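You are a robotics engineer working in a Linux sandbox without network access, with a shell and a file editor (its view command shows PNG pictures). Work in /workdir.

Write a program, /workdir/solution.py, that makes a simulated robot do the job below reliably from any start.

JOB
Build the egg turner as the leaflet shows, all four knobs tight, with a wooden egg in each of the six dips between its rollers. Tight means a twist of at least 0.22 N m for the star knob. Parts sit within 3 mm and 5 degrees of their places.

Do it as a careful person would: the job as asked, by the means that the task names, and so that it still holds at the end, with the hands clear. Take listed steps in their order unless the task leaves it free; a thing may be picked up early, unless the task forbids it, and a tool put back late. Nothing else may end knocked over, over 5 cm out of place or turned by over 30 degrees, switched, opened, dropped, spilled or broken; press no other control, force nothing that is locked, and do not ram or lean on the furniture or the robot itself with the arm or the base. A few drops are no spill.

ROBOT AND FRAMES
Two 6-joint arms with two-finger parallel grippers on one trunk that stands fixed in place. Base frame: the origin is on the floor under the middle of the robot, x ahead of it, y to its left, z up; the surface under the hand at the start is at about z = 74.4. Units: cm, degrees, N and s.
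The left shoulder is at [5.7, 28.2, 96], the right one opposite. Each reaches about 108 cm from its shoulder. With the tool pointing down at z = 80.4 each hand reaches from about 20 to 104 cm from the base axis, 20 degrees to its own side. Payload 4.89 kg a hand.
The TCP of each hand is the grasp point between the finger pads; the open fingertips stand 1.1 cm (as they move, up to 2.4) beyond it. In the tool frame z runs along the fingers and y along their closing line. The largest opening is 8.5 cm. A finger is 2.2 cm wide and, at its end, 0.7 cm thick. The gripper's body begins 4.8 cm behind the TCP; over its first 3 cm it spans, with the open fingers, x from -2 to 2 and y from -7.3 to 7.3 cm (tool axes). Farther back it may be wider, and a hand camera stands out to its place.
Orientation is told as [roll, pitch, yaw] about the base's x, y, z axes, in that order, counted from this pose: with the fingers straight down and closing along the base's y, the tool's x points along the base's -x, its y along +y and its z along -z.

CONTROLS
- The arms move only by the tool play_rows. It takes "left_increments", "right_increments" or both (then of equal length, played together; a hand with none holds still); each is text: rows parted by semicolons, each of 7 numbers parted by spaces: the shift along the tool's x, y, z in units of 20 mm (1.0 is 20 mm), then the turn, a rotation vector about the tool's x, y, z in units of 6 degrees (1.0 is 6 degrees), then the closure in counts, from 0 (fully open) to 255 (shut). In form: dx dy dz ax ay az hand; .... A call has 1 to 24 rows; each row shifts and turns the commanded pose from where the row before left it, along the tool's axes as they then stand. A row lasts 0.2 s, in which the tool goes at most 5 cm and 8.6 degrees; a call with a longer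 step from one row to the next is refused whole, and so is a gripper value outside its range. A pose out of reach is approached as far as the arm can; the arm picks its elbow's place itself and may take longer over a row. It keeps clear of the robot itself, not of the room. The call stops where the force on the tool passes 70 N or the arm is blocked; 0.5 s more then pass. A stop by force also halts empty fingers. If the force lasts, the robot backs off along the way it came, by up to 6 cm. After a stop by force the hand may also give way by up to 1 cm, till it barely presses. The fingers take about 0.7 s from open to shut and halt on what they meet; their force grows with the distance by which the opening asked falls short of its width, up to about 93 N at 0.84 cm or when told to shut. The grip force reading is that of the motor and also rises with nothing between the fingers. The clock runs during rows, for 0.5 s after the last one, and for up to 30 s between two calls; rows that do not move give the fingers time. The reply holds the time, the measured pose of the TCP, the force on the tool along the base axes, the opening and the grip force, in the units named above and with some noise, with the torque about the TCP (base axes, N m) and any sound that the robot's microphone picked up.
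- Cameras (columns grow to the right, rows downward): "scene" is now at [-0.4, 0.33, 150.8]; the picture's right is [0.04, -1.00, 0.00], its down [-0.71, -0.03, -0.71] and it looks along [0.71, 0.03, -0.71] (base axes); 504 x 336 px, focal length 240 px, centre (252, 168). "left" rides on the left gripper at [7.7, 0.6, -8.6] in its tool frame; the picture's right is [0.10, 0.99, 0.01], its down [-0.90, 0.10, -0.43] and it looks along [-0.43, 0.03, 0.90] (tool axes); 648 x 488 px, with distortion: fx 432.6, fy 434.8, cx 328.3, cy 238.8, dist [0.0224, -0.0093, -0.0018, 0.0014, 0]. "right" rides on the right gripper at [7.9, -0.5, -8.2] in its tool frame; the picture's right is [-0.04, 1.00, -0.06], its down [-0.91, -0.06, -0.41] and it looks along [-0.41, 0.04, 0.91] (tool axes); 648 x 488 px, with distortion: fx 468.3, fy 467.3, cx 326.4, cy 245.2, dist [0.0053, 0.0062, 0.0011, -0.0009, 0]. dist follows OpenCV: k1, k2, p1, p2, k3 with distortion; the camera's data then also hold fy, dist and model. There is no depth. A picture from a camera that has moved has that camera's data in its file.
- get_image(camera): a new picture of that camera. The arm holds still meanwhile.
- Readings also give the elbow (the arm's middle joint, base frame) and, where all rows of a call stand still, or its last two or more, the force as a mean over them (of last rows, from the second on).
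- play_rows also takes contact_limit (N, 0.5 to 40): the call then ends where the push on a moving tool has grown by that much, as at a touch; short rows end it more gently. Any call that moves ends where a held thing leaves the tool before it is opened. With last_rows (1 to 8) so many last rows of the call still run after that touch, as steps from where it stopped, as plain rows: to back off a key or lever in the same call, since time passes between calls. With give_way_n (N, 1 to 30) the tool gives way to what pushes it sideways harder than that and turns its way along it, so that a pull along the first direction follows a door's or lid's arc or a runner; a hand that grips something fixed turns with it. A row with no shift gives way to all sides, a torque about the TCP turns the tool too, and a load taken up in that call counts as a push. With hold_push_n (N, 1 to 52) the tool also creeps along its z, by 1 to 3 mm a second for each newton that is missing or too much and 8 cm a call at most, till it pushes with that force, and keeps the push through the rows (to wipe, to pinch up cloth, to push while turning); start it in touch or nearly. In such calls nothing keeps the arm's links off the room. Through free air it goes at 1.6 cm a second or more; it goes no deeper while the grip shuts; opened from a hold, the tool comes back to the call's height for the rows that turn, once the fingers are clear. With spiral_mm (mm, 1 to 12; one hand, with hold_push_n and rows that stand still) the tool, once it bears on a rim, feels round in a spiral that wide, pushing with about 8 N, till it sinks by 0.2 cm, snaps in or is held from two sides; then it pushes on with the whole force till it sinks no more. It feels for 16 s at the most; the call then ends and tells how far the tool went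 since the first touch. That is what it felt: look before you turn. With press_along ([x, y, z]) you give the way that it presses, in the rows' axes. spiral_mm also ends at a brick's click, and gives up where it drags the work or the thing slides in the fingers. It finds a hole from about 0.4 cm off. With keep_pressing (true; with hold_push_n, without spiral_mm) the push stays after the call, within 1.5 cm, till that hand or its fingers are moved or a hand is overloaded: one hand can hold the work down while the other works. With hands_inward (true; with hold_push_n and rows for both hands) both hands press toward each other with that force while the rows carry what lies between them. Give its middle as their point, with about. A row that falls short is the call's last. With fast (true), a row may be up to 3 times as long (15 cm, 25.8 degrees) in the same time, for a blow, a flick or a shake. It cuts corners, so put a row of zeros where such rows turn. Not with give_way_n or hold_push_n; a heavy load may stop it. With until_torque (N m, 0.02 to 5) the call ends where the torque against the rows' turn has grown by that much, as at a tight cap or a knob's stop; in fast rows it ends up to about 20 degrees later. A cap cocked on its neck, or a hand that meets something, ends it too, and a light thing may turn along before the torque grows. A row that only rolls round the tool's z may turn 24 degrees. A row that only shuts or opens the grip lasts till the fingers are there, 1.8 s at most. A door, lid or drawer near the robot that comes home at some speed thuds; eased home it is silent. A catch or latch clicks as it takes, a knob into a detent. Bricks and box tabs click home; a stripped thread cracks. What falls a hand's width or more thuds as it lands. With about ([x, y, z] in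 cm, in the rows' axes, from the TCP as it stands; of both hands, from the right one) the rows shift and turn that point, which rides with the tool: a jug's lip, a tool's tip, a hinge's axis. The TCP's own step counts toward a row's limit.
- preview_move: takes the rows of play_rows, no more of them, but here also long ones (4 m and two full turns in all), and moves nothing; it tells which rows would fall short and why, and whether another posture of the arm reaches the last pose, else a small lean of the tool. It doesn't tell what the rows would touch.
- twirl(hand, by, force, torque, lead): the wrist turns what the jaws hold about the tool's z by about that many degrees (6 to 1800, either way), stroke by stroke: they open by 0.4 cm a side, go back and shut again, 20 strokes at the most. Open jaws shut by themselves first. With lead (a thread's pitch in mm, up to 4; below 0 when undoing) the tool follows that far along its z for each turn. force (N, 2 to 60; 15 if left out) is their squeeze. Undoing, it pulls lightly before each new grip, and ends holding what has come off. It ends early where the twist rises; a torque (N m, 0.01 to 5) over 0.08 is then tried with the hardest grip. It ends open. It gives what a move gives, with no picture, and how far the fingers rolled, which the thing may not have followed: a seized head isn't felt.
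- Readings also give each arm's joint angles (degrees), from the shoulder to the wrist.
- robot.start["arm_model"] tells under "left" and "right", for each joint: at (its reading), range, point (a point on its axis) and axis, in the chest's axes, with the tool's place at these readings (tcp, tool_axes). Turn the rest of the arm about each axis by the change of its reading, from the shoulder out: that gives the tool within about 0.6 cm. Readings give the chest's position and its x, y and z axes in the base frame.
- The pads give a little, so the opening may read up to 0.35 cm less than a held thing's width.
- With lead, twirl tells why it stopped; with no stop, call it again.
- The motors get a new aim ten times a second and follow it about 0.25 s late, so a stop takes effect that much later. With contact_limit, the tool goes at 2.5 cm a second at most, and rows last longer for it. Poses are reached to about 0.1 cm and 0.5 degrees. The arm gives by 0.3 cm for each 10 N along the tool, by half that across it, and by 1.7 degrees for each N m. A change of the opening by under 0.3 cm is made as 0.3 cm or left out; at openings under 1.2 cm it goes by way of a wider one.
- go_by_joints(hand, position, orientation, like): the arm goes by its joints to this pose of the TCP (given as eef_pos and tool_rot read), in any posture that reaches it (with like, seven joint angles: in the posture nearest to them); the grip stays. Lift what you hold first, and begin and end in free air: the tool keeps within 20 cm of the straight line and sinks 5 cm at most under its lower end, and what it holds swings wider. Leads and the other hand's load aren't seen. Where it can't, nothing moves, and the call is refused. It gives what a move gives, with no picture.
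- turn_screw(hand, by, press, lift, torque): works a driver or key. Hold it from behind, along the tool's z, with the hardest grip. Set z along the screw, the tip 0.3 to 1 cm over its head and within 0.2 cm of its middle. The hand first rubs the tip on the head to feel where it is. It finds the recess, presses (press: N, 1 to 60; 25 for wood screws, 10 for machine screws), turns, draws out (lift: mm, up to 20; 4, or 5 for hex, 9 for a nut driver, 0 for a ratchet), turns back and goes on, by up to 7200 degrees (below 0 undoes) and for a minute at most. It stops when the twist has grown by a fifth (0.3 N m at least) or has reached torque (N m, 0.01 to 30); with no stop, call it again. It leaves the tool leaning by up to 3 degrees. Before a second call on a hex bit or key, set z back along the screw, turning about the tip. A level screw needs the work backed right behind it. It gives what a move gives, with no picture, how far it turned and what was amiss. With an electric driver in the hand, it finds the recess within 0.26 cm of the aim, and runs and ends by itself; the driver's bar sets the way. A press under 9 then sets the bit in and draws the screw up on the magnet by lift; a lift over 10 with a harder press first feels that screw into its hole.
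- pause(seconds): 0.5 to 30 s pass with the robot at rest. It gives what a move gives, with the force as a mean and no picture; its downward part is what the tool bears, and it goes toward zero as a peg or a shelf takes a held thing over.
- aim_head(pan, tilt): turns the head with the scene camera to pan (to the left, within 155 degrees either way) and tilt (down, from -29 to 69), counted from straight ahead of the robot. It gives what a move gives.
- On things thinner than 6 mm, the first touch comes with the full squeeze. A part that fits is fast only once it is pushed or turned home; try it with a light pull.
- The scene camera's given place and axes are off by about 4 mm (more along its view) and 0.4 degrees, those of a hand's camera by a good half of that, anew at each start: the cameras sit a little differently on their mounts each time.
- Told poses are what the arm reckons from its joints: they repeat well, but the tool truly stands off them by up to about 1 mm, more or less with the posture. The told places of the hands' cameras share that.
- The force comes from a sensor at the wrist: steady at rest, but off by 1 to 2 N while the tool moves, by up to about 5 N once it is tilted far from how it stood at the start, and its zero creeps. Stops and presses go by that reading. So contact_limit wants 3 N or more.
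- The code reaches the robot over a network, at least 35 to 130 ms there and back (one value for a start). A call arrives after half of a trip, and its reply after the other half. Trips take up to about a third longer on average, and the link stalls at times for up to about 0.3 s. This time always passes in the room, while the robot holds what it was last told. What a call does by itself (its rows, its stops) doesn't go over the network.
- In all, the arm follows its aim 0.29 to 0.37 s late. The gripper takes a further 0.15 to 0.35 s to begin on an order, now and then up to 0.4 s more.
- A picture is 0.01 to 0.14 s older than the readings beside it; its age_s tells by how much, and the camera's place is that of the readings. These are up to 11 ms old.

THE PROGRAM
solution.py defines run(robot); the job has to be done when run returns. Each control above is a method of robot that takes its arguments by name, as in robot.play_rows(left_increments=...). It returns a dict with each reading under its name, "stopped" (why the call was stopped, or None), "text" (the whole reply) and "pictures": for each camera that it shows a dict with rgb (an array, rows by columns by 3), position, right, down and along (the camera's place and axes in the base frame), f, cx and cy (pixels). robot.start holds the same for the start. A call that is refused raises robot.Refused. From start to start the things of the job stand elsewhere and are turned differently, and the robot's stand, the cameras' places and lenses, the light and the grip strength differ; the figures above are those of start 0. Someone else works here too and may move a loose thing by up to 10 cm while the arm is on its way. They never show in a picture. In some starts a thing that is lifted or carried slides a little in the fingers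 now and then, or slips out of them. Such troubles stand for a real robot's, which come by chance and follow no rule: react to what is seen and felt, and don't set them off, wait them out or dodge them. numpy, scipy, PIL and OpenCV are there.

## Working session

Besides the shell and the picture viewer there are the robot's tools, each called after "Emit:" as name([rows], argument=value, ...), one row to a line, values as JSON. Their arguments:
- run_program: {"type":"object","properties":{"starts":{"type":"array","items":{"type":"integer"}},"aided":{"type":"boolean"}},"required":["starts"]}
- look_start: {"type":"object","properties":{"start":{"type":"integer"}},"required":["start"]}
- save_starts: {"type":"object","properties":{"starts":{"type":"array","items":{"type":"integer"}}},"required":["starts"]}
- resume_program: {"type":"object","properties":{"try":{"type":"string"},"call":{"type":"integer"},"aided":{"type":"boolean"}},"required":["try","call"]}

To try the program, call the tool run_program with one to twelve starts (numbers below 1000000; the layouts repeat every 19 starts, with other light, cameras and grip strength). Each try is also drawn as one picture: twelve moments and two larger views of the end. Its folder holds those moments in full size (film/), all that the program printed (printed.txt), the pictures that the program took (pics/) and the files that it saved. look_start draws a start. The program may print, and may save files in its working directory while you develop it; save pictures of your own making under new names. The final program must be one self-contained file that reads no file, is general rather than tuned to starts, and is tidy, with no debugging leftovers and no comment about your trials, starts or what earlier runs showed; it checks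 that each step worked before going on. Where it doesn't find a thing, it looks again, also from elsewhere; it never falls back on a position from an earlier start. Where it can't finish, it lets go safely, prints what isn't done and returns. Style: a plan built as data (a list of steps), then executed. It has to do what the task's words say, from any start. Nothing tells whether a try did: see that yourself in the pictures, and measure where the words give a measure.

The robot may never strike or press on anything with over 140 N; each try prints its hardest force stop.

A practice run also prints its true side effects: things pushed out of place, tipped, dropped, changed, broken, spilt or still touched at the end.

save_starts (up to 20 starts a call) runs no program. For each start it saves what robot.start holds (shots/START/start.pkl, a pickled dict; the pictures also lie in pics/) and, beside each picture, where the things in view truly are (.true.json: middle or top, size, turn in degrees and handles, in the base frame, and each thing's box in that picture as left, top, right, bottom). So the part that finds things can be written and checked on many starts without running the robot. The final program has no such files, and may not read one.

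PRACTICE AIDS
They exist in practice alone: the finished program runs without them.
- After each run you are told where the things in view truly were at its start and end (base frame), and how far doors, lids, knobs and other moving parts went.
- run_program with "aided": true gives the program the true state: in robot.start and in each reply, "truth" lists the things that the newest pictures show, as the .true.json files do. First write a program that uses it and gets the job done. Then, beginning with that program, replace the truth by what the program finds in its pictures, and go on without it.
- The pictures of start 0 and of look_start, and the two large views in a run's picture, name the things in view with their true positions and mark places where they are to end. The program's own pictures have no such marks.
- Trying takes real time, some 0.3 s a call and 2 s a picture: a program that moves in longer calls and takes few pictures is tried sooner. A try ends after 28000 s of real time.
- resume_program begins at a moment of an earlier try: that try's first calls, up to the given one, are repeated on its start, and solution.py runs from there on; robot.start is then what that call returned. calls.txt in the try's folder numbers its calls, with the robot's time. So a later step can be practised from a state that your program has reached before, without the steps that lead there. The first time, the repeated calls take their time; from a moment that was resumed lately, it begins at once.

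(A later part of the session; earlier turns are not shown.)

```bash
cd /workdir && cat src/50_bench.py src/60_holds.py
```

```text
# ---------------------------------------------------------------- what is where

@dataclass(eq=False)
class Thing:
    kind: Kind
    pose: np.ndarray
    fallen: bool = False  # whether it lies on another face, or on something else than the table

    def shape(self):
        return self.kind.shape.moved(self.pose)

    def middle(self):
        corners = self.kind.shape.corners()
        return carry(self.pose, (corners.min(0) + corners.max(0)) / 2)

    def overlaps(self, other):
        """Whether two finds are of one and the same thing."""
        return all((np.abs(carry(turn(yaw=-yaw_of(pose)), other.middle() - self.middle())[:2]) < self.kind.room).all()
                   for pose in (self.pose, other.pose))


def best_views(views, shape, pose, number):
    """The views that show most of the shape."""
    points = carry(pose, shape.edges[:, :3])[None]
    return sorted(views, key=lambda view: -sample(view.clear, view.project(points)).mean()
                  + 0.005 * np.linalg.norm(place_of(view.pose - pose)))[:number]


class Bench:
    """What is known of the table and the things on it."""

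    def __init__(self):
        self.scale = 1.0
        self.kit = make_kit(self.scale)
        self.board = None
        self.first = None    # where the board stood at first
        self.bare = None     # a map of the distance to anything but bare table
        self.inland = None   # a map of the distance to the table's edge
        self.loose = []      # things on the table, in the base frame
        self.seated = {}     # parts by their seats, in the board's frame

    @property
    def table(self):
        return self.board[2, 3]

    @property
    def back(self):
        """The x beyond which the leaflet stands."""
        return self.first[0, 3] + 11.4 * self.scale

    @property
    def front(self):
        """The middle of the board's near edge, with x pointing across the board."""
        return min((self.board @ turn(yaw=yaw) @ shift(-11.4 * self.scale) for yaw in (90, -90)),
                   key=lambda pose: pose[0, 3])

    def sized(self, seat):
        return shift(*(self.scale * np.array(seat[:3]))) @ turn(yaw=seat[3])

    def place(self, seat):
        return self.board @ self.sized(seat)

    def offset(self, seat):
        """How far a seated part lies off its place, in the seat's axes."""
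        return place_of(inv(self.sized(seat)) @ self.seated[seat].pose)

    def seated_shape(self, without=None):
        return sum((thing.shape() for thing in self.seated.values() if thing is not without), Shape())

    def clutter(self, without=None):
        built = (self.kit["board"].shape + self.seated_shape(without)).bulk().moved(self.board)
        return sum((thing.shape().bulk() for thing in self.loose if thing is not without), built)

    def obstacles(self, without=None):
        leaflet = block(3, 30, -40, 40, 3, 35).moved(shift(self.back, self.first[1, 3], self.table))
        return self.clutter(without) + leaflet

    def summit(self):
        return self.clutter().corners()[:, 2].max()

    def find_board(self, views, height, sized):
        """Search the views for the board; until it is sized, also for its size and the table's height."""
        kind = self.kit["board"]
        shape = kind.shape + self.seated_shape()
        slack = kind.slack if sized else (1, 1, 0.5, 0, 0, 3, 0.05)
        fits = [fit_shape(shape, pose @ change, views, slack, (24, 12, 6, 3, 2))
                for pose in itertools.islice(likely_poses(kind, views, height), 3) for change in kind.tries]
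        fit = max((fit for fit in fits if fit.count > 100), key=lambda fit: fit.support, default=None)
        if not fit or fit.support < 0.65:
            raise Trouble("the base board was not found")
        self.board = fit.pose
        self.resize(fit.scale)

    def resize(self, factor):
        self.scale *= factor
        if factor != 1:
            self.kit = make_kit(self.scale)

    def calibrate(self, camera, views, board_top):
        """Learn a camera's seat and the kit's size from views of the board, whose top has been felt."""
        for spans in ((16, 8, 4, 3), (4, 3, 2)):
            fit = fit_shape(self.kit["board"].shape, at_height(self.board, board_top - BOARD_TOP * self.scale),
                            views, (1, 1, 0, 0, 0, 3, 0.05, 0.3, 0.3, 0.3, 0.4, 0.4, 0.4), spans)
            self.board, camera.seat = fit.pose, camera.seat @ fit.seat
            self.resize(fit.scale)
        if fit.support < 0.7:
            raise Trouble("the views of the board do not agree")

    def track_board(self, views):
        """Follow the board's small moves. The parts on it help to find it, but have some play."""
        own, seated = self.kit["board"].shape, self.seated_shape()
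        for spans in ((10, 5, 3), (40, 20, 10, 5, 3)):
            whole = fit_shape(own + seated, self.board, views, (0.1, 0.1, 0, 0, 0, 0.5), spans)
            if whole.support > 0.6:
                start = whole.pose if apart(whole.pose, self.board) > 0.2 else self.board
                fit = fit_shape(own + seated.bulk(), start, views, (0.03, 0.03, 0, 0, 0, 0.1), (6, 3, 2))
                note("board", whole.support, fit.support, fit.count, inv(self.board) @ fit.pose)
                self.board = fit.pose
                return
        raise Trouble("the board is not where it was")

    def check_seat(self, kind, seat, turns, views):
        """Enter a seat as filled or as empty, by what the views show there."""
        known, home = self.seated.get(seat), self.sized(seat)
        around = (self.kit["board"].shape + self.seated_shape(known)).near(place_of(home), kind.size + 6)
        fit = max((fit_shape(kind.shape + around.moved(inv(start)), self.board @ start, views,
                             (1, 1, 0.02, 0, *kind.slack[4:]), (8, 4, 2))
                   for start in ([known.pose] if known else [home @ change for change in turns])),
                  key=lambda fit: fit.support)
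        off = place_of(inv(self.board @ home) @ fit.pose)
        note("   seat", kind.name, seat[:2], bool(known), fit.support, fit.count, inv(self.board @ home) @ fit.pose)
        if fit.count < 12:
            return
        if fit.support > (0.5 if known else 0.8) and abs(off[0]) < kind.play + 0.3 and abs(off[1]) < 0.3:
            self.seated[seat] = Thing(kind, inv(self.board) @ fit.pose)
        elif known:
            del self.seated[seat]

    def search(self, kind, views, known, height, pitches, slack):
        """Fit a kind, lying on any face, wherever the views show its colours and nothing is known yet."""
        def possible(pose):
            thing = Thing(kind, pose)
            middle = thing.middle()[None]
            return on_map(self.inland, middle) > 0 and around.distance(middle) > 0.2 and not any(map(thing.overlaps, known))

        around = self.obstacles()
        places = (pose for pose in likely_poses(kind, views, self.table + kind.rest + height)
                  if possible(pose @ kind.tries[0]))
        for pose in itertools.islice(places, kind.number - len(known) + 3):
            near = best_views(views, kind.shape, pose @ kind.tries[0], 3)
            starts = [pose @ turn(pitch=pitch) @ change for change in kind.tries for pitch in pitches]
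            for lie in [turn(), *kind.falls]:
                fit = max((fit_shape(kind.shape, start @ lie, near[:2], slack, (12, 5, 2), start) for start in starts),
                          key=lambda fit: fit.support)
                if fit.support > 0.45 and possible(fit.pose):
                    hiding = around.near(place_of(fit.pose), kind.size + 3).moved(inv(fit.pose))
                    fit = fit_shape(kind.shape + hiding, fit.pose, near, slack, (4, 2), fit.axes)
                    thing = Thing(kind, kind.steadied(fit.pose), fallen=lie[2, 2] < 1)
                    yield fit.support * fit.count / (fit.count + 8) - 0.02 * thing.fallen, thing

    def find(self, kind, views):
        """Enter the loose things of a kind: first those that lie on the table, then any that lean on others."""
        def surest(least):
            things = list(seated)
            for score, thing in sorted(finds, key=lambda pair: -pair[0]):
                if score > least and len(things) < kind.number and not any(map(thing.overlaps, things)):
                    things.append(thing)
                    thing.score = score
            return things

        self.loose = [thing for thing in self.loose if thing.kind is not kind]
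        seated = [Thing(kind, self.board @ thing.pose) for thing in self.seated.values() if thing.kind is kind]
        if len(seated) == kind.number:
            return
        finds = list(self.search(kind, views, seated, 0, [0], kind.slack))
        free = np.maximum(kind.slack, (1, 1, 1, 0 if kind.rolls else 5, 5, 5))
        for height in (0, 2, 4, 6):
            if len(surest(0.8)) < kind.number and (kind.falls or kind.rolls):
                finds += [(score - 0.06, replace(thing, fallen=True))
                          for score, thing in self.search(kind, views, surest(0.8), height, [-7, 0, 7], free)]
        self.scored = finds
        self.loose += surest(0.6)[len(seated):]

    def take_stock(self, views):
        """Map the table and find the loose things on it."""
        bare = cv2.medianBlur(np.max([values for values, _ in map_layers(views, TABLE, self.table)], 0), 3) > 0.5
        self.bare = depth_inside(bare)
        _, labels, sizes, _ = cv2.connectedComponentsWithStats(np.uint8(self.bare > 1))
        cells = np.argwhere((labels > 0) & (sizes[labels, cv2.CC_STAT_AREA] > 100 / CELL ** 2))
        top = cv2.fillConvexPoly(np.zeros(bare.shape, np.uint8), cv2.convexHull(np.int32(cells[:, ::-1])), 1)
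        self.inland = depth_inside(cv2.dilate(top, np.ones((9, 9))))
        self.loose = []
        for kind in self.kit.values():
            if kind.name != "board":
                self.find(kind, views)


def depth_inside(mask):
    return CELL * cv2.distanceTransform(np.uint8(mask), cv2.DIST_L2, 5)


def on_map(layer, points):
    return sample(layer, ((points[..., :2] - MAP[0, 0]) / CELL)[None, :, ::-1])[0]


# ---------------------------------------------------------------- choosing how to hold a part

DETOUR = 5.0         # what it costs to pass a part to the other hand, or to set it down on the way
STAND_OFF = 9.0      # from where one hand comes to take a part from the other
SWING = 7.5          # the angle between the poses of a turning stroke


@dataclass
class Grip:
    """A way to take a part. Its frame lies between the pads, with y along their closing line and z toward the hand."""
    frame: np.ndarray
    width: float
    depth: float         # how far the fingertips pass the frame's origin
    floor: float         # how far their corners may pass it when the hand leans
    cost: float = 0.0
    drop: float = 0.0    # how far over its seat the part is let go, to keep the fingers clear
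    leans: range = range(-48, 49, 6)

    def tool(self, scale, lean):
        sine, cosine = np.sin(np.radians(abs(lean))), np.cos(np.radians(lean))
        depth = min(self.depth, (scale * self.floor - 1.1 * sine) / cosine)
        return scaled(self.frame, scale) @ turn(pitch=-lean) @ shift(z=tip_length(scale * self.width) - depth) @ DOWN


@dataclass(eq=False)
class Hold:
    """How a hand holds a part."""
    arm: Arm
    kind: Kind
    grip: Grip
    tool: np.ndarray           # the tool's pose in the part's frame
    width: float
    origin: np.ndarray = None  # where the part was taken from


@dataclass(eq=False)
class Visit:
    """A hand's coming to a place of a part, to take it from there or to leave it there."""
    hold: Hold
    thing: Thing
    opening: float
    tools: list      # the tool's poses there
    around: Shape
    strain: float    # what the visit costs at least

    @cached_property
    def cost(self):
        room = self.around.distance(np.vstack([carry(tool, gripper_points(self.opening)) for tool in self.tools]))
        return self.strain + 0.5 * ramp(room, 0.8, 0.3) + 2 * ramp(room, 0.3, 0) + 20 * ramp(room, 0, -0.8)


@dataclass
class Transfer:
    """A way to move a thing."""
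    taking: Visit
    leaving: Visit
    cost: float
    meeting: np.ndarray = None  # the pose at which the thing changes hands, if it does
    staged: bool = False        # whether it is only set down, to be taken anew


@lru_cache
def gripper_points(opening):
    """Points on the outside of the fingers, the gripper and its camera, in the tool frame."""
    half, tip = opening / 2, tip_length(opening)
    outline = [(1.1, half, tip), (1.1, half + 0.7, tip), (1.1, half + 1.5, tip - 0.7),
               (1.1, half + 1.6, tip - 2.0), (1.1, half + 1.8, tip - 3.4), (2.0, half + 2.4, tip - 4.8),
               (2.0, half / 2 + 5.2, -4.8), (2.0, 2.5, -4.8), (2.0, 0.0, -4.8)]
    fingers = [(x, side * y, z) for width, y, z in outline for x in (-width, 0, width) for side in (-1, 1)]
    return np.array(fingers + list(itertools.product(np.arange(-8, 11.1, 1.0), (-2, 0, 2), (-8.0, -11.0))))


@lru_cache
def gripper_shape(opening):
    fingers = Shape(solids=[hull(points) for points in finger_solids(opening)])
    return fingers + block(-4.5, 4.5, -5, 5, -30, -6) + block(-8, 11, -2.5, 2.5, -13, -7.5)


def list_holds(bench, arms, kind, grips):
    return [Hold(arm, kind, grip, grip.tool(bench.scale, lean), bench.scale * grip.width)
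            for arm in arms for grip in grips for lean in grip.leans]


def list_visits(bench, around, holds, thing, gaps, rise=2.5, sweep=(0,), cost=0.0, seating=False):
    """The visits that the arms can make to a thing, turning it through the sweep and lifting it by the rise."""
    around = around.near(thing.middle(), 25)
    poses = [thing.pose @ turn(yaw=-angle) for angle in sweep]
    for hold in holds:
        arm, tools = hold.arm, [raised(pose @ hold.tool, seating * hold.grip.drop) for pose in poses]
        tilt = tilt_of(tools[0] @ DOWN)
        if tilt > 55 or not all(arm.reaches(tool) for tool in [raised(tools[0], rise), *tools]):
            continue
        points = gripper_points(hold.width)
        if (carry(tools[0], points)[:, 2] + 0.1 * (points[:, 2] - tip_length(hold.width))).min() > bench.table:
            stretch, (_, _, _, spin) = arm.posture(tools[0])
            strain = (cost + hold.grip.cost + (tilt / 28) ** 2 + seating * 6 * ramp(tilt, 34, 48)
                      + (spin / 280) ** 2 + 0.4 * ramp(stretch, 65, STRETCH))
            for gap in gaps:
                yield Visit(hold, thing, hold.width + 2 * gap, tools, around, strain + max(gaps) - gap)


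def direct_transfer(takings, leavings):
    """The easiest transfer with one hand, or None."""
    by_hold = {}
    for leaving in leavings:
        by_hold.setdefault(leaving.hold, []).append(leaving)
    pairs = [(taking, leaving) for taking in takings for leaving in by_hold.get(taking.hold, ())]
    best = None
    for taking, leaving in sorted(pairs, key=lambda pair: pair[0].strain + pair[1].strain):
        if best and taking.strain + leaving.strain >= best.cost:
            break
        if not best or taking.cost + leaving.cost < best.cost:
            best = Transfer(taking, leaving, taking.cost + leaving.cost)
    return best


def find_meeting(giving, taking):
    """A pose of the part, high over the table, at which both hands can hold it and come and go; or None."""
    def strain(pose):
        if not all(hold.arm.reaches(pose @ hold.tool) for hold in holds):
            return np.inf
        return sum(((hold.arm.posture(pose @ hold.tool)[1] / [180, 100, 66, 200]) ** 2).sum() for hold in holds)

    def way_is_free(pose, hold, other):
        arm, points = hold.arm, gripper_points(hold.width + 2.5)
        solids = (hold.kind.shape + gripper_shape(other.width).moved(other.tool)).moved(pose)
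        waiting = pose @ hold.tool @ shift(z=-STAND_OFF)
        return arm.reaches(waiting) and all(arm.reaches(tool) and solids.distance(carry(tool, points)) > 2
                                            for tool in arm.line(arm.rest, waiting, 3))

    holds = giving, taking
    middle = shift(*(-place_of(giving.tool + taking.tool) / 2))
    turns = [turn(*angles) @ middle
             for angles in itertools.product(range(0, 360, 15), range(-75, 76, 15), range(0, 360, 15))]
    poses = [shift(x, 0, 112) @ pose for x in (56, 64) for pose in turns
             if all(hold.arm.side * hold.arm.wrist(pose @ hold.tool)[1] > 12 for hold in holds)]
    for cost, k in sorted((strain(pose), k) for k, pose in enumerate(poses))[:10]:
        if cost < np.inf and way_is_free(poses[k], giving, taking) and way_is_free(poses[k], taking, giving):
            return poses[k]
    return None


def relayed_transfer(takings, leavings):
    """The easiest transfer from one hand to the other, or None."""
    def best_of_each_hold(visits):
        likely = sorted(visits, key=lambda visit: visit.strain)[:1500]
        return {visit.hold: visit for visit in sorted(likely, key=lambda visit: -visit.cost)}.values()

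    transfers = []
    for taking, leaving in itertools.product(best_of_each_hold(takings), best_of_each_hold(leavings)):
        first, second = taking.hold, leaving.hold
        facing = -first.tool[:3, 2] @ second.tool[:3, 2]
        if (first.arm is not second.arm and facing < 0.93
                and np.linalg.norm(first.arm.wrist(first.tool) - second.arm.wrist(second.tool)) > 28):
            transfers.append(Transfer(taking, leaving, DETOUR + taking.cost + leaving.cost + 2 * ramp(facing, 0.7, 0.93)))
    transfers = sorted(transfers, key=lambda transfer: transfer.cost)[:3000]
    for transfer in transfers:
        first, second = transfer.taking.hold, transfer.leaving.hold
        points = carry(inv(first.tool) @ second.tool, gripper_points(second.width + 1.5))
        room = gripper_shape(first.width + 0.6).distance(points)
        transfer.cost += 3 * ramp(room, 4, 0) + 3 * ramp(room, 0.3, 0) if room > -0.1 else np.inf
    for transfer in sorted(transfers, key=lambda transfer: transfer.cost)[:40]:
        if transfer.cost < np.inf:
            transfer.meeting = find_meeting(transfer.taking.hold, transfer.leaving.hold)
            if transfer.meeting is not None:
                return transfer
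    return None


def easiest(*transfers):
    return min(filter(None, transfers), key=lambda transfer: transfer.cost, default=None)


def free_spots(bench, kind):
    """Poses at which a thing could be set down, those nearest to the robot's middle first."""
    points = kind.shape.edges[::10, :3]
    spots = [shift(x, y, bench.table + kind.rest) @ turn(yaw=yaw)
             for x, y in MAP[::12, ::12][bench.bare[::12, ::12] > 2.5] for yaw in range(0, 360, 45)]
    spots = [spot for spot in spots if on_map(bench.bare, carry(spot, points)).min() > 1.5]
    if len(bench.seated) < 2:
        spots += [bench.place((0, ROLLER_ROW, BOARD_TOP, yaw)) for yaw in (0, 180)]
    return sorted(spots, key=lambda spot: spot[0, 3] + abs(spot[1, 3]))


def choose_transfer(bench, arms, step, seat, things, misses):
    """The easiest way to bring one of the things to the seat, or None. Tool poses that missed before are shunned."""
    def takings_of(thing):
        return list(list_visits(bench, bench.obstacles(thing), holds + rescues, thing, (0.3, 0.55)))

    def any_transfer(ends):
        direct = direct_transfer(takings, ends)
        return direct if direct and direct.cost < DETOUR else easiest(direct, relayed_transfer(takings, ends))

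    kind, around = bench.kit[step.kind], bench.obstacles()
    holds, rescues = (list_holds(bench, arms, kind, grips) for grips in (step.grips, step.rescues))
    takings = sum(map(takings_of, things), [])
    for visit, miss in itertools.product(takings, misses):
        visit.strain += 3 * (apart(visit.tools[0], miss) < 1.5 and angle_between(visit.tools[0], miss) < 25)
    leavings = [visit for change, cost in step.turns
                for visit in list_visits(bench, around, holds, Thing(kind, bench.place(seat) @ change), (0.3,),
                                         step.hover * bench.scale, step.sweep, cost, seating=True)]
    best = any_transfer(leavings)
    if kind.rolls or best and best.cost < DETOUR + 2:
        return best
    stops = []
    for spot in free_spots(bench, kind)[:16]:
        onward = direct_transfer(takings_of(Thing(kind, spot)), leavings)
        if onward and onward.cost < DETOUR + 1:
            stops += list_visits(bench, around, holds, Thing(kind, spot, fallen=True), (0.3,), cost=onward.cost + 2)
    staged = any_transfer(stops)
    return easiest(best, staged and replace(staged, staged=True))


def choose_visit(bench, arms, grips, seat, spans=(0,)):
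    """The easiest visit to a seated part, to turn it clockwise through one of the spans."""
    seated = bench.seated[seat]
    holds, around = list_holds(bench, arms, seated.kind, grips), bench.obstacles(seated)
    visits = [visit for span in spans
              for visit in list_visits(bench, around, holds, Thing(seated.kind, bench.board @ seated.pose), (0.3, 0.6),
                                       sweep=np.arange(0, span + 1, SWING), cost=-span / 100)]
    if not visits:
        raise Trouble(f"the {seated.kind.name} is out of reach")
    return min(sorted(visits, key=lambda visit: visit.strain)[:200], key=lambda visit: visit.cost)


def choose_rest(bench, hold):
    """Where a held part can be set down: where it came from, or else on a free spot."""
    return next((spot for spot in [hold.origin, *free_spots(bench, hold.kind)]
                 if tilt_of(spot @ hold.tool @ DOWN) < 60 and hold.arm.reaches(spot @ hold.tool)), levelled(hold.origin))
```

```bash
cd /workdir && cat src/70_job.py
```

```text
# ---------------------------------------------------------------- the job

TABLE_HEIGHT = 74.4      # roughly; the true height is felt
LONGEST_DRAW = 4.2       # by which the board may be drawn nearer
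TIGHT = 0.36             # N m, well over the 0.22 that is asked
THREAD_LEAD = 0.1
OVERVIEW = [(56, 42, 0), (68, 52, 12), (66, 26, 12), (58, 5, 3)]   # x, y to the arm's side, lean
BOARD_VIEWS = [(-1, -4, 0, 70), (-5, 0, 8, 0), (2, 10, 5, -90)]    # the same from the board's front, and yaw
NEAR_MISSES = [(0, 0), (0, 0), (1, 0), (-1, 0), (0, 1), (0, -1)]   # where to try next, in steps of 1.3 mm


class Job:
    """The robot at work."""

    def __init__(self, robot):
        link = Link(robot)
        self.arms = [Arm(link, name) for name in ("right", "left")]
        self.bench = Bench()
        self.setbacks = 0        # since the last task that went well
        self.misses = []         # tool poses at which nothing could be taken
        self.nudges = Counter()
        self.finished = set()

    # moving about

    def other(self, arm):
        return self.arms[arm is self.arms[0]]

    def route(self, arm, target):
        """Waypoints that lead over everything on the table and swing clear of the leaflet."""
        if self.bench.first is None:
            return [target]
        points = gripper_points(arm.asked)
        if arm.hold:
            points = np.vstack([points, carry(inv(arm.hold.tool), arm.hold.kind.shape.corners())])
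        swept = np.vstack([points @ pose[:3, :3].T for pose in [arm.aim, *arm.path([target], 4.5)]])
        height = self.bench.summit() + 2 - swept[:, 2].min()
        start, end = (at_height(pose, max(pose[2, 3], height)) for pose in (arm.aim, target))
        if angle_between(start, end) < 3 and apart(start, end) < 4:
            return [start, end, target]
        limit = self.bench.back - swept[:, 0].max()
        return [start, *(shift(min(0, limit - pose[0, 3])) @ pose for pose in (start, end)), end, target]

    def park(self, arm):
        if apart(arm.aim, arm.rest) > 1:
            arm.go(*self.route(arm, arm.rest))

    def travel(self, arm, target):
        self.park(self.other(arm))
        arm.go(*self.route(arm, target), step=3.0 if arm.hold else 4.5)

    # looking

    def look_from(self, arm, poses):
        views = []
        for pose in poses:
            self.travel(arm, pose)
            views.append(arm.look())
        return views

    def overview(self, arm):
        """Views of the arm's half of the table; after each setback, from other places."""
        elsewhere = shift(*(4 * ring(5)[2 * self.setbacks % 5] * (self.setbacks > 1)))
        return self.look_from(arm, [elsewhere @ stance(x, arm.side * y, 112, lean) for x, y, lean in OVERVIEW])

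    def board_views(self, arm):
        return self.look_from(arm, [self.bench.front @ stance(x, arm.side * y, 26, lean, arm.side * yaw)
                                    for x, y, lean, yaw in BOARD_VIEWS])

    def near_views(self, point):
        arm = max(self.arms, key=lambda arm: arm.side * point[1])
        return self.look_from(arm, [shift(*point) @ turn(yaw=yaw) @ stance(-6, 0, 13, 15) for yaw in (-65, 0, 65)])

    def touch_board(self, arm):
        """The height of the board's top, felt with shut fingers."""
        spot = self.bench.front @ stance(3.5, 1.0 * arm.side, BOARD_TOP + tip_length(0))
        spot = arm.within_reach(raised(spot, 3))
        arm.asked = 0
        self.travel(arm, spot)
        if not arm.feel(raised(spot, -5.5), 4, step=0.15):
            raise Trouble("the board was not felt where it was seen")
        top = arm.pose[2, 3] - tip_length(0)
        arm.go(raised(spot, 8))
        arm.asked = WIDE_OPEN
        return top

    def survey(self):
        """Find the board, learn both cameras on it, and find the loose things."""
        bench, views = self.bench, []
        for arm in self.arms:
            self.free_hand(arm)
        for arm in self.arms:
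            arm.camera = Camera()
            wide = self.overview(arm)
            arm.camera.table = table_colour(wide)
            bench.find_board(wide[-2:], bench.table if views else TABLE_HEIGHT, sized=bool(views))
            bench.first = bench.board
            top = self.touch_board(arm)
            close = self.board_views(arm)
            bench.calibrate(arm.camera, wide[-2:] + close, top)
            views += wide + close
        bench.take_stock(views)

    def take_stock(self, step):
        """After a setback: free the hands and see anew where everything is."""
        bench, kind = self.bench, self.bench.kit[step.kind]
        for arm in sorted(self.arms, key=lambda arm: bool(arm.hold)):
            self.free_hand(arm)
        wide = [self.overview(arm) for arm in self.arms]
        try:
            bench.track_board([views[-1] for views in wide])
        except Trouble:
            bench.find_board(wide[0][-2:] + wide[1][-2:], bench.table, sized=True)
        close = self.board_views(self.arms[1])
        bench.track_board(close)
        self.check_seats(step, close)
        for seat in set(step.seats) - set(bench.seated):
            bench.check_seat(kind, seat, [change for change, _ in step.turns[:2]], close)
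        before, views = bench.loose, wide[0] + wide[1] + close
        bench.take_stock(views)
        moved = [thing for thing in bench.loose if thing.kind is kind
                 and not any(apart(thing.pose, old.pose) < 0.4 for old in before)]
        if moved:
            bench.find(kind, views + [view for thing in moved for view in self.near_views(thing.middle())])
        note("stock", [(t.kind.name, t.score, t.fallen, t.pose) for t in bench.loose if t.kind is kind], len(bench.loose))

    def check_seats(self, step, views):
        """Check the seated parts that the step may have shifted."""
        for seat, thing in list(self.bench.seated.items()):
            if thing.kind.name in (step.kind, step.shifts):
                self.bench.check_seat(thing.kind, seat, (), views)

    def review(self, step, arm):
        """Look the turner over after a piece of work."""
        bench, count = self.bench, len(self.bench.seated)
        views = self.look_from(arm, [bench.front @ stance(2, 0, 29, 14)])
        bench.track_board(views)
        self.check_seats(step, views)
        if len(bench.seated) < count:
            raise Trouble("a part is not in its seat")

    # taking and letting go

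    def follow(self, thing, view):
        """Update a loose thing's pose from a view."""
        hiding = self.bench.clutter(thing).near(thing.middle(), thing.kind.size).moved(inv(thing.pose))
        slack = np.array(thing.kind.slack) / 8
        fit = fit_shape(thing.kind.shape + hiding, thing.pose, [view], slack, axes=levelled(thing.pose))
        note("follow", thing.kind.name, fit.support, fit.count, inv(thing.pose) @ fit.pose)
        if fit.support < 0.55:
            raise Trouble(f"the {thing.kind.name} is no longer where it was")
        thing.pose = fit.pose

    def grasp(self, hold, pose, squeeze):
        """Feel the way to the part at this pose and close the fingers on it; draw back if it isn't there."""
        arm, start, opening = hold.arm, hold.arm.aim, hold.arm.asked
        if not arm.feel(pose @ hold.tool, 6, step=0.35):
            width = arm.grip(hold.width - squeeze)
            note("width", width, hold.width)
            if -0.35 < width - hold.width < 0.45:
                return
            arm.grip(opening)
        note("missed", inv(pose @ hold.tool) @ arm.pose)
        arm.go(start, step=1.0)
        raise Trouble(f"the {hold.kind.name} could not be gripped")

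    def take(self, step, visit):
        hold, arm, thing = visit.hold, visit.hold.arm, visit.thing
        self.misses.append(visit.tools[0])
        self.travel(arm, backed(thing.pose @ hold.tool, 11))
        self.follow(thing, arm.look())
        arm.asked = visit.opening
        arm.go(backed(thing.pose @ hold.tool, 11), backed(thing.pose @ hold.tool, 3.5), step=1.5)
        self.follow(thing, arm.look())
        arm.go(backed(thing.pose @ hold.tool, 3.0))
        self.grasp(hold, thing.pose, step.squeeze)
        self.misses.pop()
        self.bench.loose.remove(thing)
        arm.hold, hold.origin = hold, thing.pose
        arm.go(raised(arm.aim, 3), step=0.8)

    def hand_over(self, step, transfer):
        """Pass the held part to the other hand."""
        giving, taking = transfer.taking.hold, transfer.leaving.hold
        giver, taker = giving.arm, taking.arm
        self.travel(giver, transfer.meeting @ giving.tool)
        taker.asked = taking.width + min(3.0, taking.kind.size)
        taker.go(transfer.meeting @ taking.tool @ shift(z=-STAND_OFF), step=3.0)
        self.grasp(taking, giver.pose @ inv(giving.tool), step.squeeze)
        giver.hold, taker.hold, taking.origin = None, taking, giving.origin
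        giver.grip(giving.width + 0.8)
        giver.go(giver.aim @ shift(z=-STAND_OFF), step=1.0)
        giver.go(giver.rest, step=3.0)
        giver.grip(WIDE_OPEN)

    def let_go(self, arm, opening):
        arm.hold = None
        arm.grip(opening)
        arm.go(backed(arm.aim, 4), step=1.0)
        arm.asked = WIDE_OPEN
        arm.go(raised(arm.aim, 5), step=1.5)

    def set_down(self, arm, spot):
        hold = arm.hold
        self.travel(arm, raised(spot @ hold.tool, 4))
        arm.feel(raised(spot @ hold.tool, -0.6), 5, step=0.2)
        self.let_go(arm, hold.width + 0.7)

    def free_hand(self, arm):
        """Set down what the hand holds, and take it clear of the work."""
        if arm.hold:
            self.set_down(arm, choose_rest(self.bench, arm.hold))
        elif arm.asked < WIDE_OPEN and arm.aim[2, 3] < self.bench.summit() + 8:
            self.let_go(arm, arm.opening + 0.8)
        arm.asked = WIDE_OPEN

    # seating

    def check_hold(self, hold, view, slack):
        """Correct the hold by a view of the held part, and leave the part out of that view."""
        shape, tool = hold.kind.shape.moved(inv(hold.tool)), hold.arm.pose
        fit = fit_shape(shape, tool, [view], slack)
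        if fit.support < 0.75:
            slack = np.maximum(slack, (0, 0, 0.05, 0, 0, 0))
            slid = max((fit_shape(shape, tool @ shift(x) @ turn(pitch=pitch), [view], slack)
                        for x in np.arange(-0.9, 1, 0.3) for pitch in ((-12, -6, 0, 6, 12) if slack[4] else (0,))),
                       key=lambda fit: fit.support * fit.count)
            fit = slid if slid.support > fit.support + 0.15 else fit
        note("in hand", fit.support, fit.count, inv(tool) @ fit.pose)
        if fit.support > 0.45 and fit.count > 15:
            hold.tool, tool = hold.tool @ inv(fit.pose) @ tool, fit.pose
        view.cover([carry(tool, shape.corners())])

    def line_up(self, step, hold, goal):
        """Bring the held part over its goal on the board, by views that show both."""
        arm, bench = hold.arm, self.bench

        def over(height):
            return raised(bench.board @ goal @ hold.tool, height)

        aside = 3 * unit(over(0)[:3, 0] * [1, 1, 0])
        self.travel(arm, shift(*aside * (aside[0] < 1.5)) @ over(17 - goal[2, 3]))
        if hold.kind.size > 5:
            view, before = self.other(arm).look(), hold.tool
            view.cover([carry(arm.pose, np.vstack([gripper_points(arm.opening), gripper_points(WIDE_OPEN) - [0, 0, 15]]))])
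            self.check_hold(hold, view, (0.1, 0.1, 0.1, 0, 2, 0))
            hold.tool = before @ turn(pitch=rotation_vector(inv(before) @ hold.tool)[1])
        view = arm.look()
        self.check_hold(hold, view, (0.1, 0.02, 0.02, 0, 2 * (step.kind == "knob"), 0))
        bench.track_board([view])
        arm.go(over(14 - goal[2, 3]), over(step.hover * bench.scale), step=1.5)
        self.check_hold(hold, arm.look(), (0.1, 0.02, 0.02, 0, 0, 0))
        arm.go(over(step.hover * bench.scale))

    def lower(self, hold, goal):
        """Lower the held part by feel; tells whether it got home."""
        arm, home, drop = hold.arm, goal @ hold.tool, hold.grip.drop
        for force in (5, 10):
            touched = arm.feel(raised(home, drop or -0.4), force, step=0.2)
            note("lowered", touched, arm.pose[2, 3] - home[2, 3])
            if arm.pose[2, 3] < home[2, 3] + drop + 0.45:
                return True
        return False

    def start_thread(self, hold, goal):
        """Set the held knob on its stud and turn it a little; tells whether it then resists a light pull."""
        arm, home = hold.arm, goal @ hold.tool
        free = arm.load()[0]
        arm.feel(raised(home, 0.4), 4, step=0.1)
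        height = (arm.aim - home)[2, 3] - 0.08
        arm.play([raised(goal, height) @ turn(yaw=-SWING * k) @ hold.tool for k in range(9)])
        start = arm.pose
        note("touch", height, (start - home)[2, 3])
        for pull in (0.1, 0.2, 0.3):
            arm.play([at_height(arm.aim, start[2, 3] + pull)])
            force = arm.load()[0] - free
            note("pull", (arm.pose - home)[2, 3], force)
            if force < -1.8:
                arm.play([raised(arm.aim, -pull)])
                return True
        return False

    def draw_board(self, arm):
        """Draw the board toward the robot by the rail in the hand, as far as the table is bare."""
        bench, way = self.bench, 0.5
        across = np.linspace(-16, 16, 65) * bench.scale
        while way < LONGEST_DRAW and on_map(bench.bare, carry(bench.front, [(-way - 0.5, y, 0) for y in across])).min() > 0.1:
            way += 0.1
        start = arm.pose
        arm.feel(shift(*(-way * bench.front[:3, 0])) @ arm.aim, 20, step=0.4)
        bench.board = shift(*place_of(arm.pose - start)[:2]) @ bench.board
        note("draw", way, apart(start, arm.pose))

    # the tasks

    def mount(self, step, seat):
        """Bring a loose part to its seat; one that has fallen goes first."""
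        bench, kind = self.bench, self.bench.kit[step.kind]
        things = [thing for thing in bench.loose if thing.kind is kind]
        choices = (choose_transfer(bench, self.arms, step, seat, some, self.misses)
                   for some in ([thing for thing in things if thing.fallen], things) if some)
        transfer = next(filter(None, choices), None)
        if not transfer:
            raise Trouble(f"no {kind.name} was found that can be taken")
        hold, arm = transfer.leaving.hold, transfer.leaving.hold.arm
        goal = inv(bench.board) @ transfer.leaving.thing.pose
        note("hold", kind.name, seat, arm.name, hold.tool @ DOWN, transfer.cost, transfer.meeting)
        self.take(step, transfer.taking)
        if transfer.meeting is not None:
            self.hand_over(step, transfer)
        if transfer.staged:
            self.set_down(arm, transfer.leaving.thing.pose)
            bench.loose.append(transfer.leaving.thing)
            return
        for x, y in 0.13 * np.array(NEAR_MISSES):
            self.line_up(step, hold, goal @ shift(x, y))
            hover = arm.aim
            if step.lower(self, hold, bench.board @ goal @ shift(x, y)):
                break
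            if arm.feel(hover, 8, step=0.2):
                break  # it sticks on its studs; the review tells whether it then slides home
        else:
            raise Trouble(f"the {kind.name} does not go into its seat")
        if not bench.seated and apart(bench.board, bench.first) < 0.4:
            self.draw_board(arm)
        left = inv(bench.board) @ arm.pose @ inv(hold.tool) if step.finish else goal
        bench.seated[seat] = Thing(kind, levelled(left))
        self.let_go(arm, transfer.leaving.opening)
        self.review(step, arm)

    def nudge(self, step, seat):
        """Slide a seated part lengthwise to its place."""
        bench = self.bench
        self.nudges[seat] += 1
        visit = choose_visit(bench, self.arms, step.grips, seat)
        arm, move = visit.hold.arm, -bench.offset(seat)[0] * bench.place(seat)[:3, 0]
        note("nudge", step.kind, seat, bench.offset(seat), arm.name, visit.cost)
        self.come_to(step, visit)
        arm.feel(shift(*move) @ arm.aim, 15, step=0.1)
        bench.seated[seat].pose = shift(*(move @ bench.board[:3, :3])) @ bench.seated[seat].pose
        self.let_go(arm, visit.opening)
        self.review(step, arm)

    def come_to(self, step, visit):
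        """Grip a seated part, after a last look at the board. Gives the visit's poses, moved with the board."""
        arm, before = visit.hold.arm, self.bench.board
        self.travel(arm, raised(visit.tools[0], 11))
        self.bench.track_board([arm.look()])
        tools = [self.bench.board @ inv(before) @ tool for tool in visit.tools]
        arm.asked = visit.opening
        arm.go(raised(tools[0], 11), raised(tools[0], 3), step=1.5)
        self.grasp(visit.hold, tools[0] @ inv(visit.hold.tool), step.squeeze)
        return tools

    def pull_tight(self, arm, stroke, free):
        """Turn the gripped knob bit by bit; tells whether the twist has grown to tight."""
        twists = [0.0]
        for a, b in zip(stroke, stroke[1:]):
            for pose in (arm.line(a, b, 1)[0] @ twist([0, 0, 0, *rotation_vector(inv(b) @ a) / 2]), b):
                arm.play([pose])
                twists.append(arm.load()[1] - free)
                note("   torque", twists[-1])
                if twists[-1] > TIGHT:
                    return True
                if len(twists) > 4 and twists[-1] < twists[-5] + 0.04:
                    return min(twists[-3:]) > 0.75 * TIGHT  # the board would turn along
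        return False

    def tighten(self, step, seat):
        """Run a knob down stroke by stroke, and tighten it by the torque at the wrist."""
        visit = choose_visit(self.bench, self.arms, step.grips, seat, (180, 120, 60))
        arm, width, height = visit.hold.arm, visit.hold.width, self.bench.offset(seat)[2]
        note("stroke", arm.name, len(visit.tools), visit.hold.tool @ DOWN, visit.cost, height)
        visit.opening = width + 1.2
        stroke = self.come_to(step, visit)
        sinking = THREAD_LEAD * SWING * (len(stroke) - 1) / 360
        free = None
        for _ in range(int(1.1 / sinking)):
            if free is None:
                snug = arm.play(stroke[1:], until_torque=0.12)
            elif self.pull_tight(arm, stroke, free):
                break
            else:
                snug = False
            reached = np.argmin([angle_between(pose, arm.aim) for pose in stroke])
            stroke = [raised(pose, -np.clip(height, 0, sinking)) for pose in stroke]
            height -= sinking
            arm.grip(visit.opening)
            arm.play(stroke[:reached + 1:2][::-1], fast=True)
            free = arm.load()[1] if snug else None
            if arm.grip(width - step.squeeze) < width - 0.35:
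                raise Trouble("the knob is off its stud")
        else:
            raise Trouble("the knob does not get tight")
        note("tight", height, arm.opening)
        self.finished.add(seat)
        knob = inv(self.bench.board) @ arm.pose @ inv(visit.hold.tool)
        self.bench.seated[seat].pose = self.bench.sized(seat) @ turn(yaw=yaw_of(knob))
        self.let_go(arm, visit.opening)
        self.review(step, arm)

    def tasks(self, plan):
        """What is still to be done, in order."""
        bench = self.bench
        for step in plan:
            for seat in sorted(step.seats, key=lambda seat: bench.place(seat)[:2, 3] @ step.order):
                if seat not in bench.seated:
                    yield Job.mount, step, seat
                elif abs(bench.offset(seat)[0]) > step.leeway and self.nudges[seat] < 4:
                    yield Job.nudge, step, seat
                elif step.finish and seat not in self.finished:
                    yield step.finish, step, seat

    def carry_out(self, plan, patience):
        """Work through the plan. After a setback, look at everything anew and go on from there."""
        unsure = False
        while self.setbacks <= patience:
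            try:
                if self.bench.bare is None:
                    self.survey()
                elif unsure:
                    self.take_stock(step)
                unsure = False
                for task, step, seat in itertools.islice(self.tasks(plan), 1):
                    task(self, step, seat)
                    self.setbacks = 0
                    break
                else:
                    return
            except Trouble as trouble:
                print(f"Setback: {trouble}.")
                self.setbacks += 1
                unsure = True

    def stand_down(self):
        """Let go safely and take the hands clear."""
        for action, arm in itertools.product((self.free_hand, self.park), self.arms):
            try:
                action(arm)
            except Trouble as trouble:
                print(f"Setback: {trouble}.")
```

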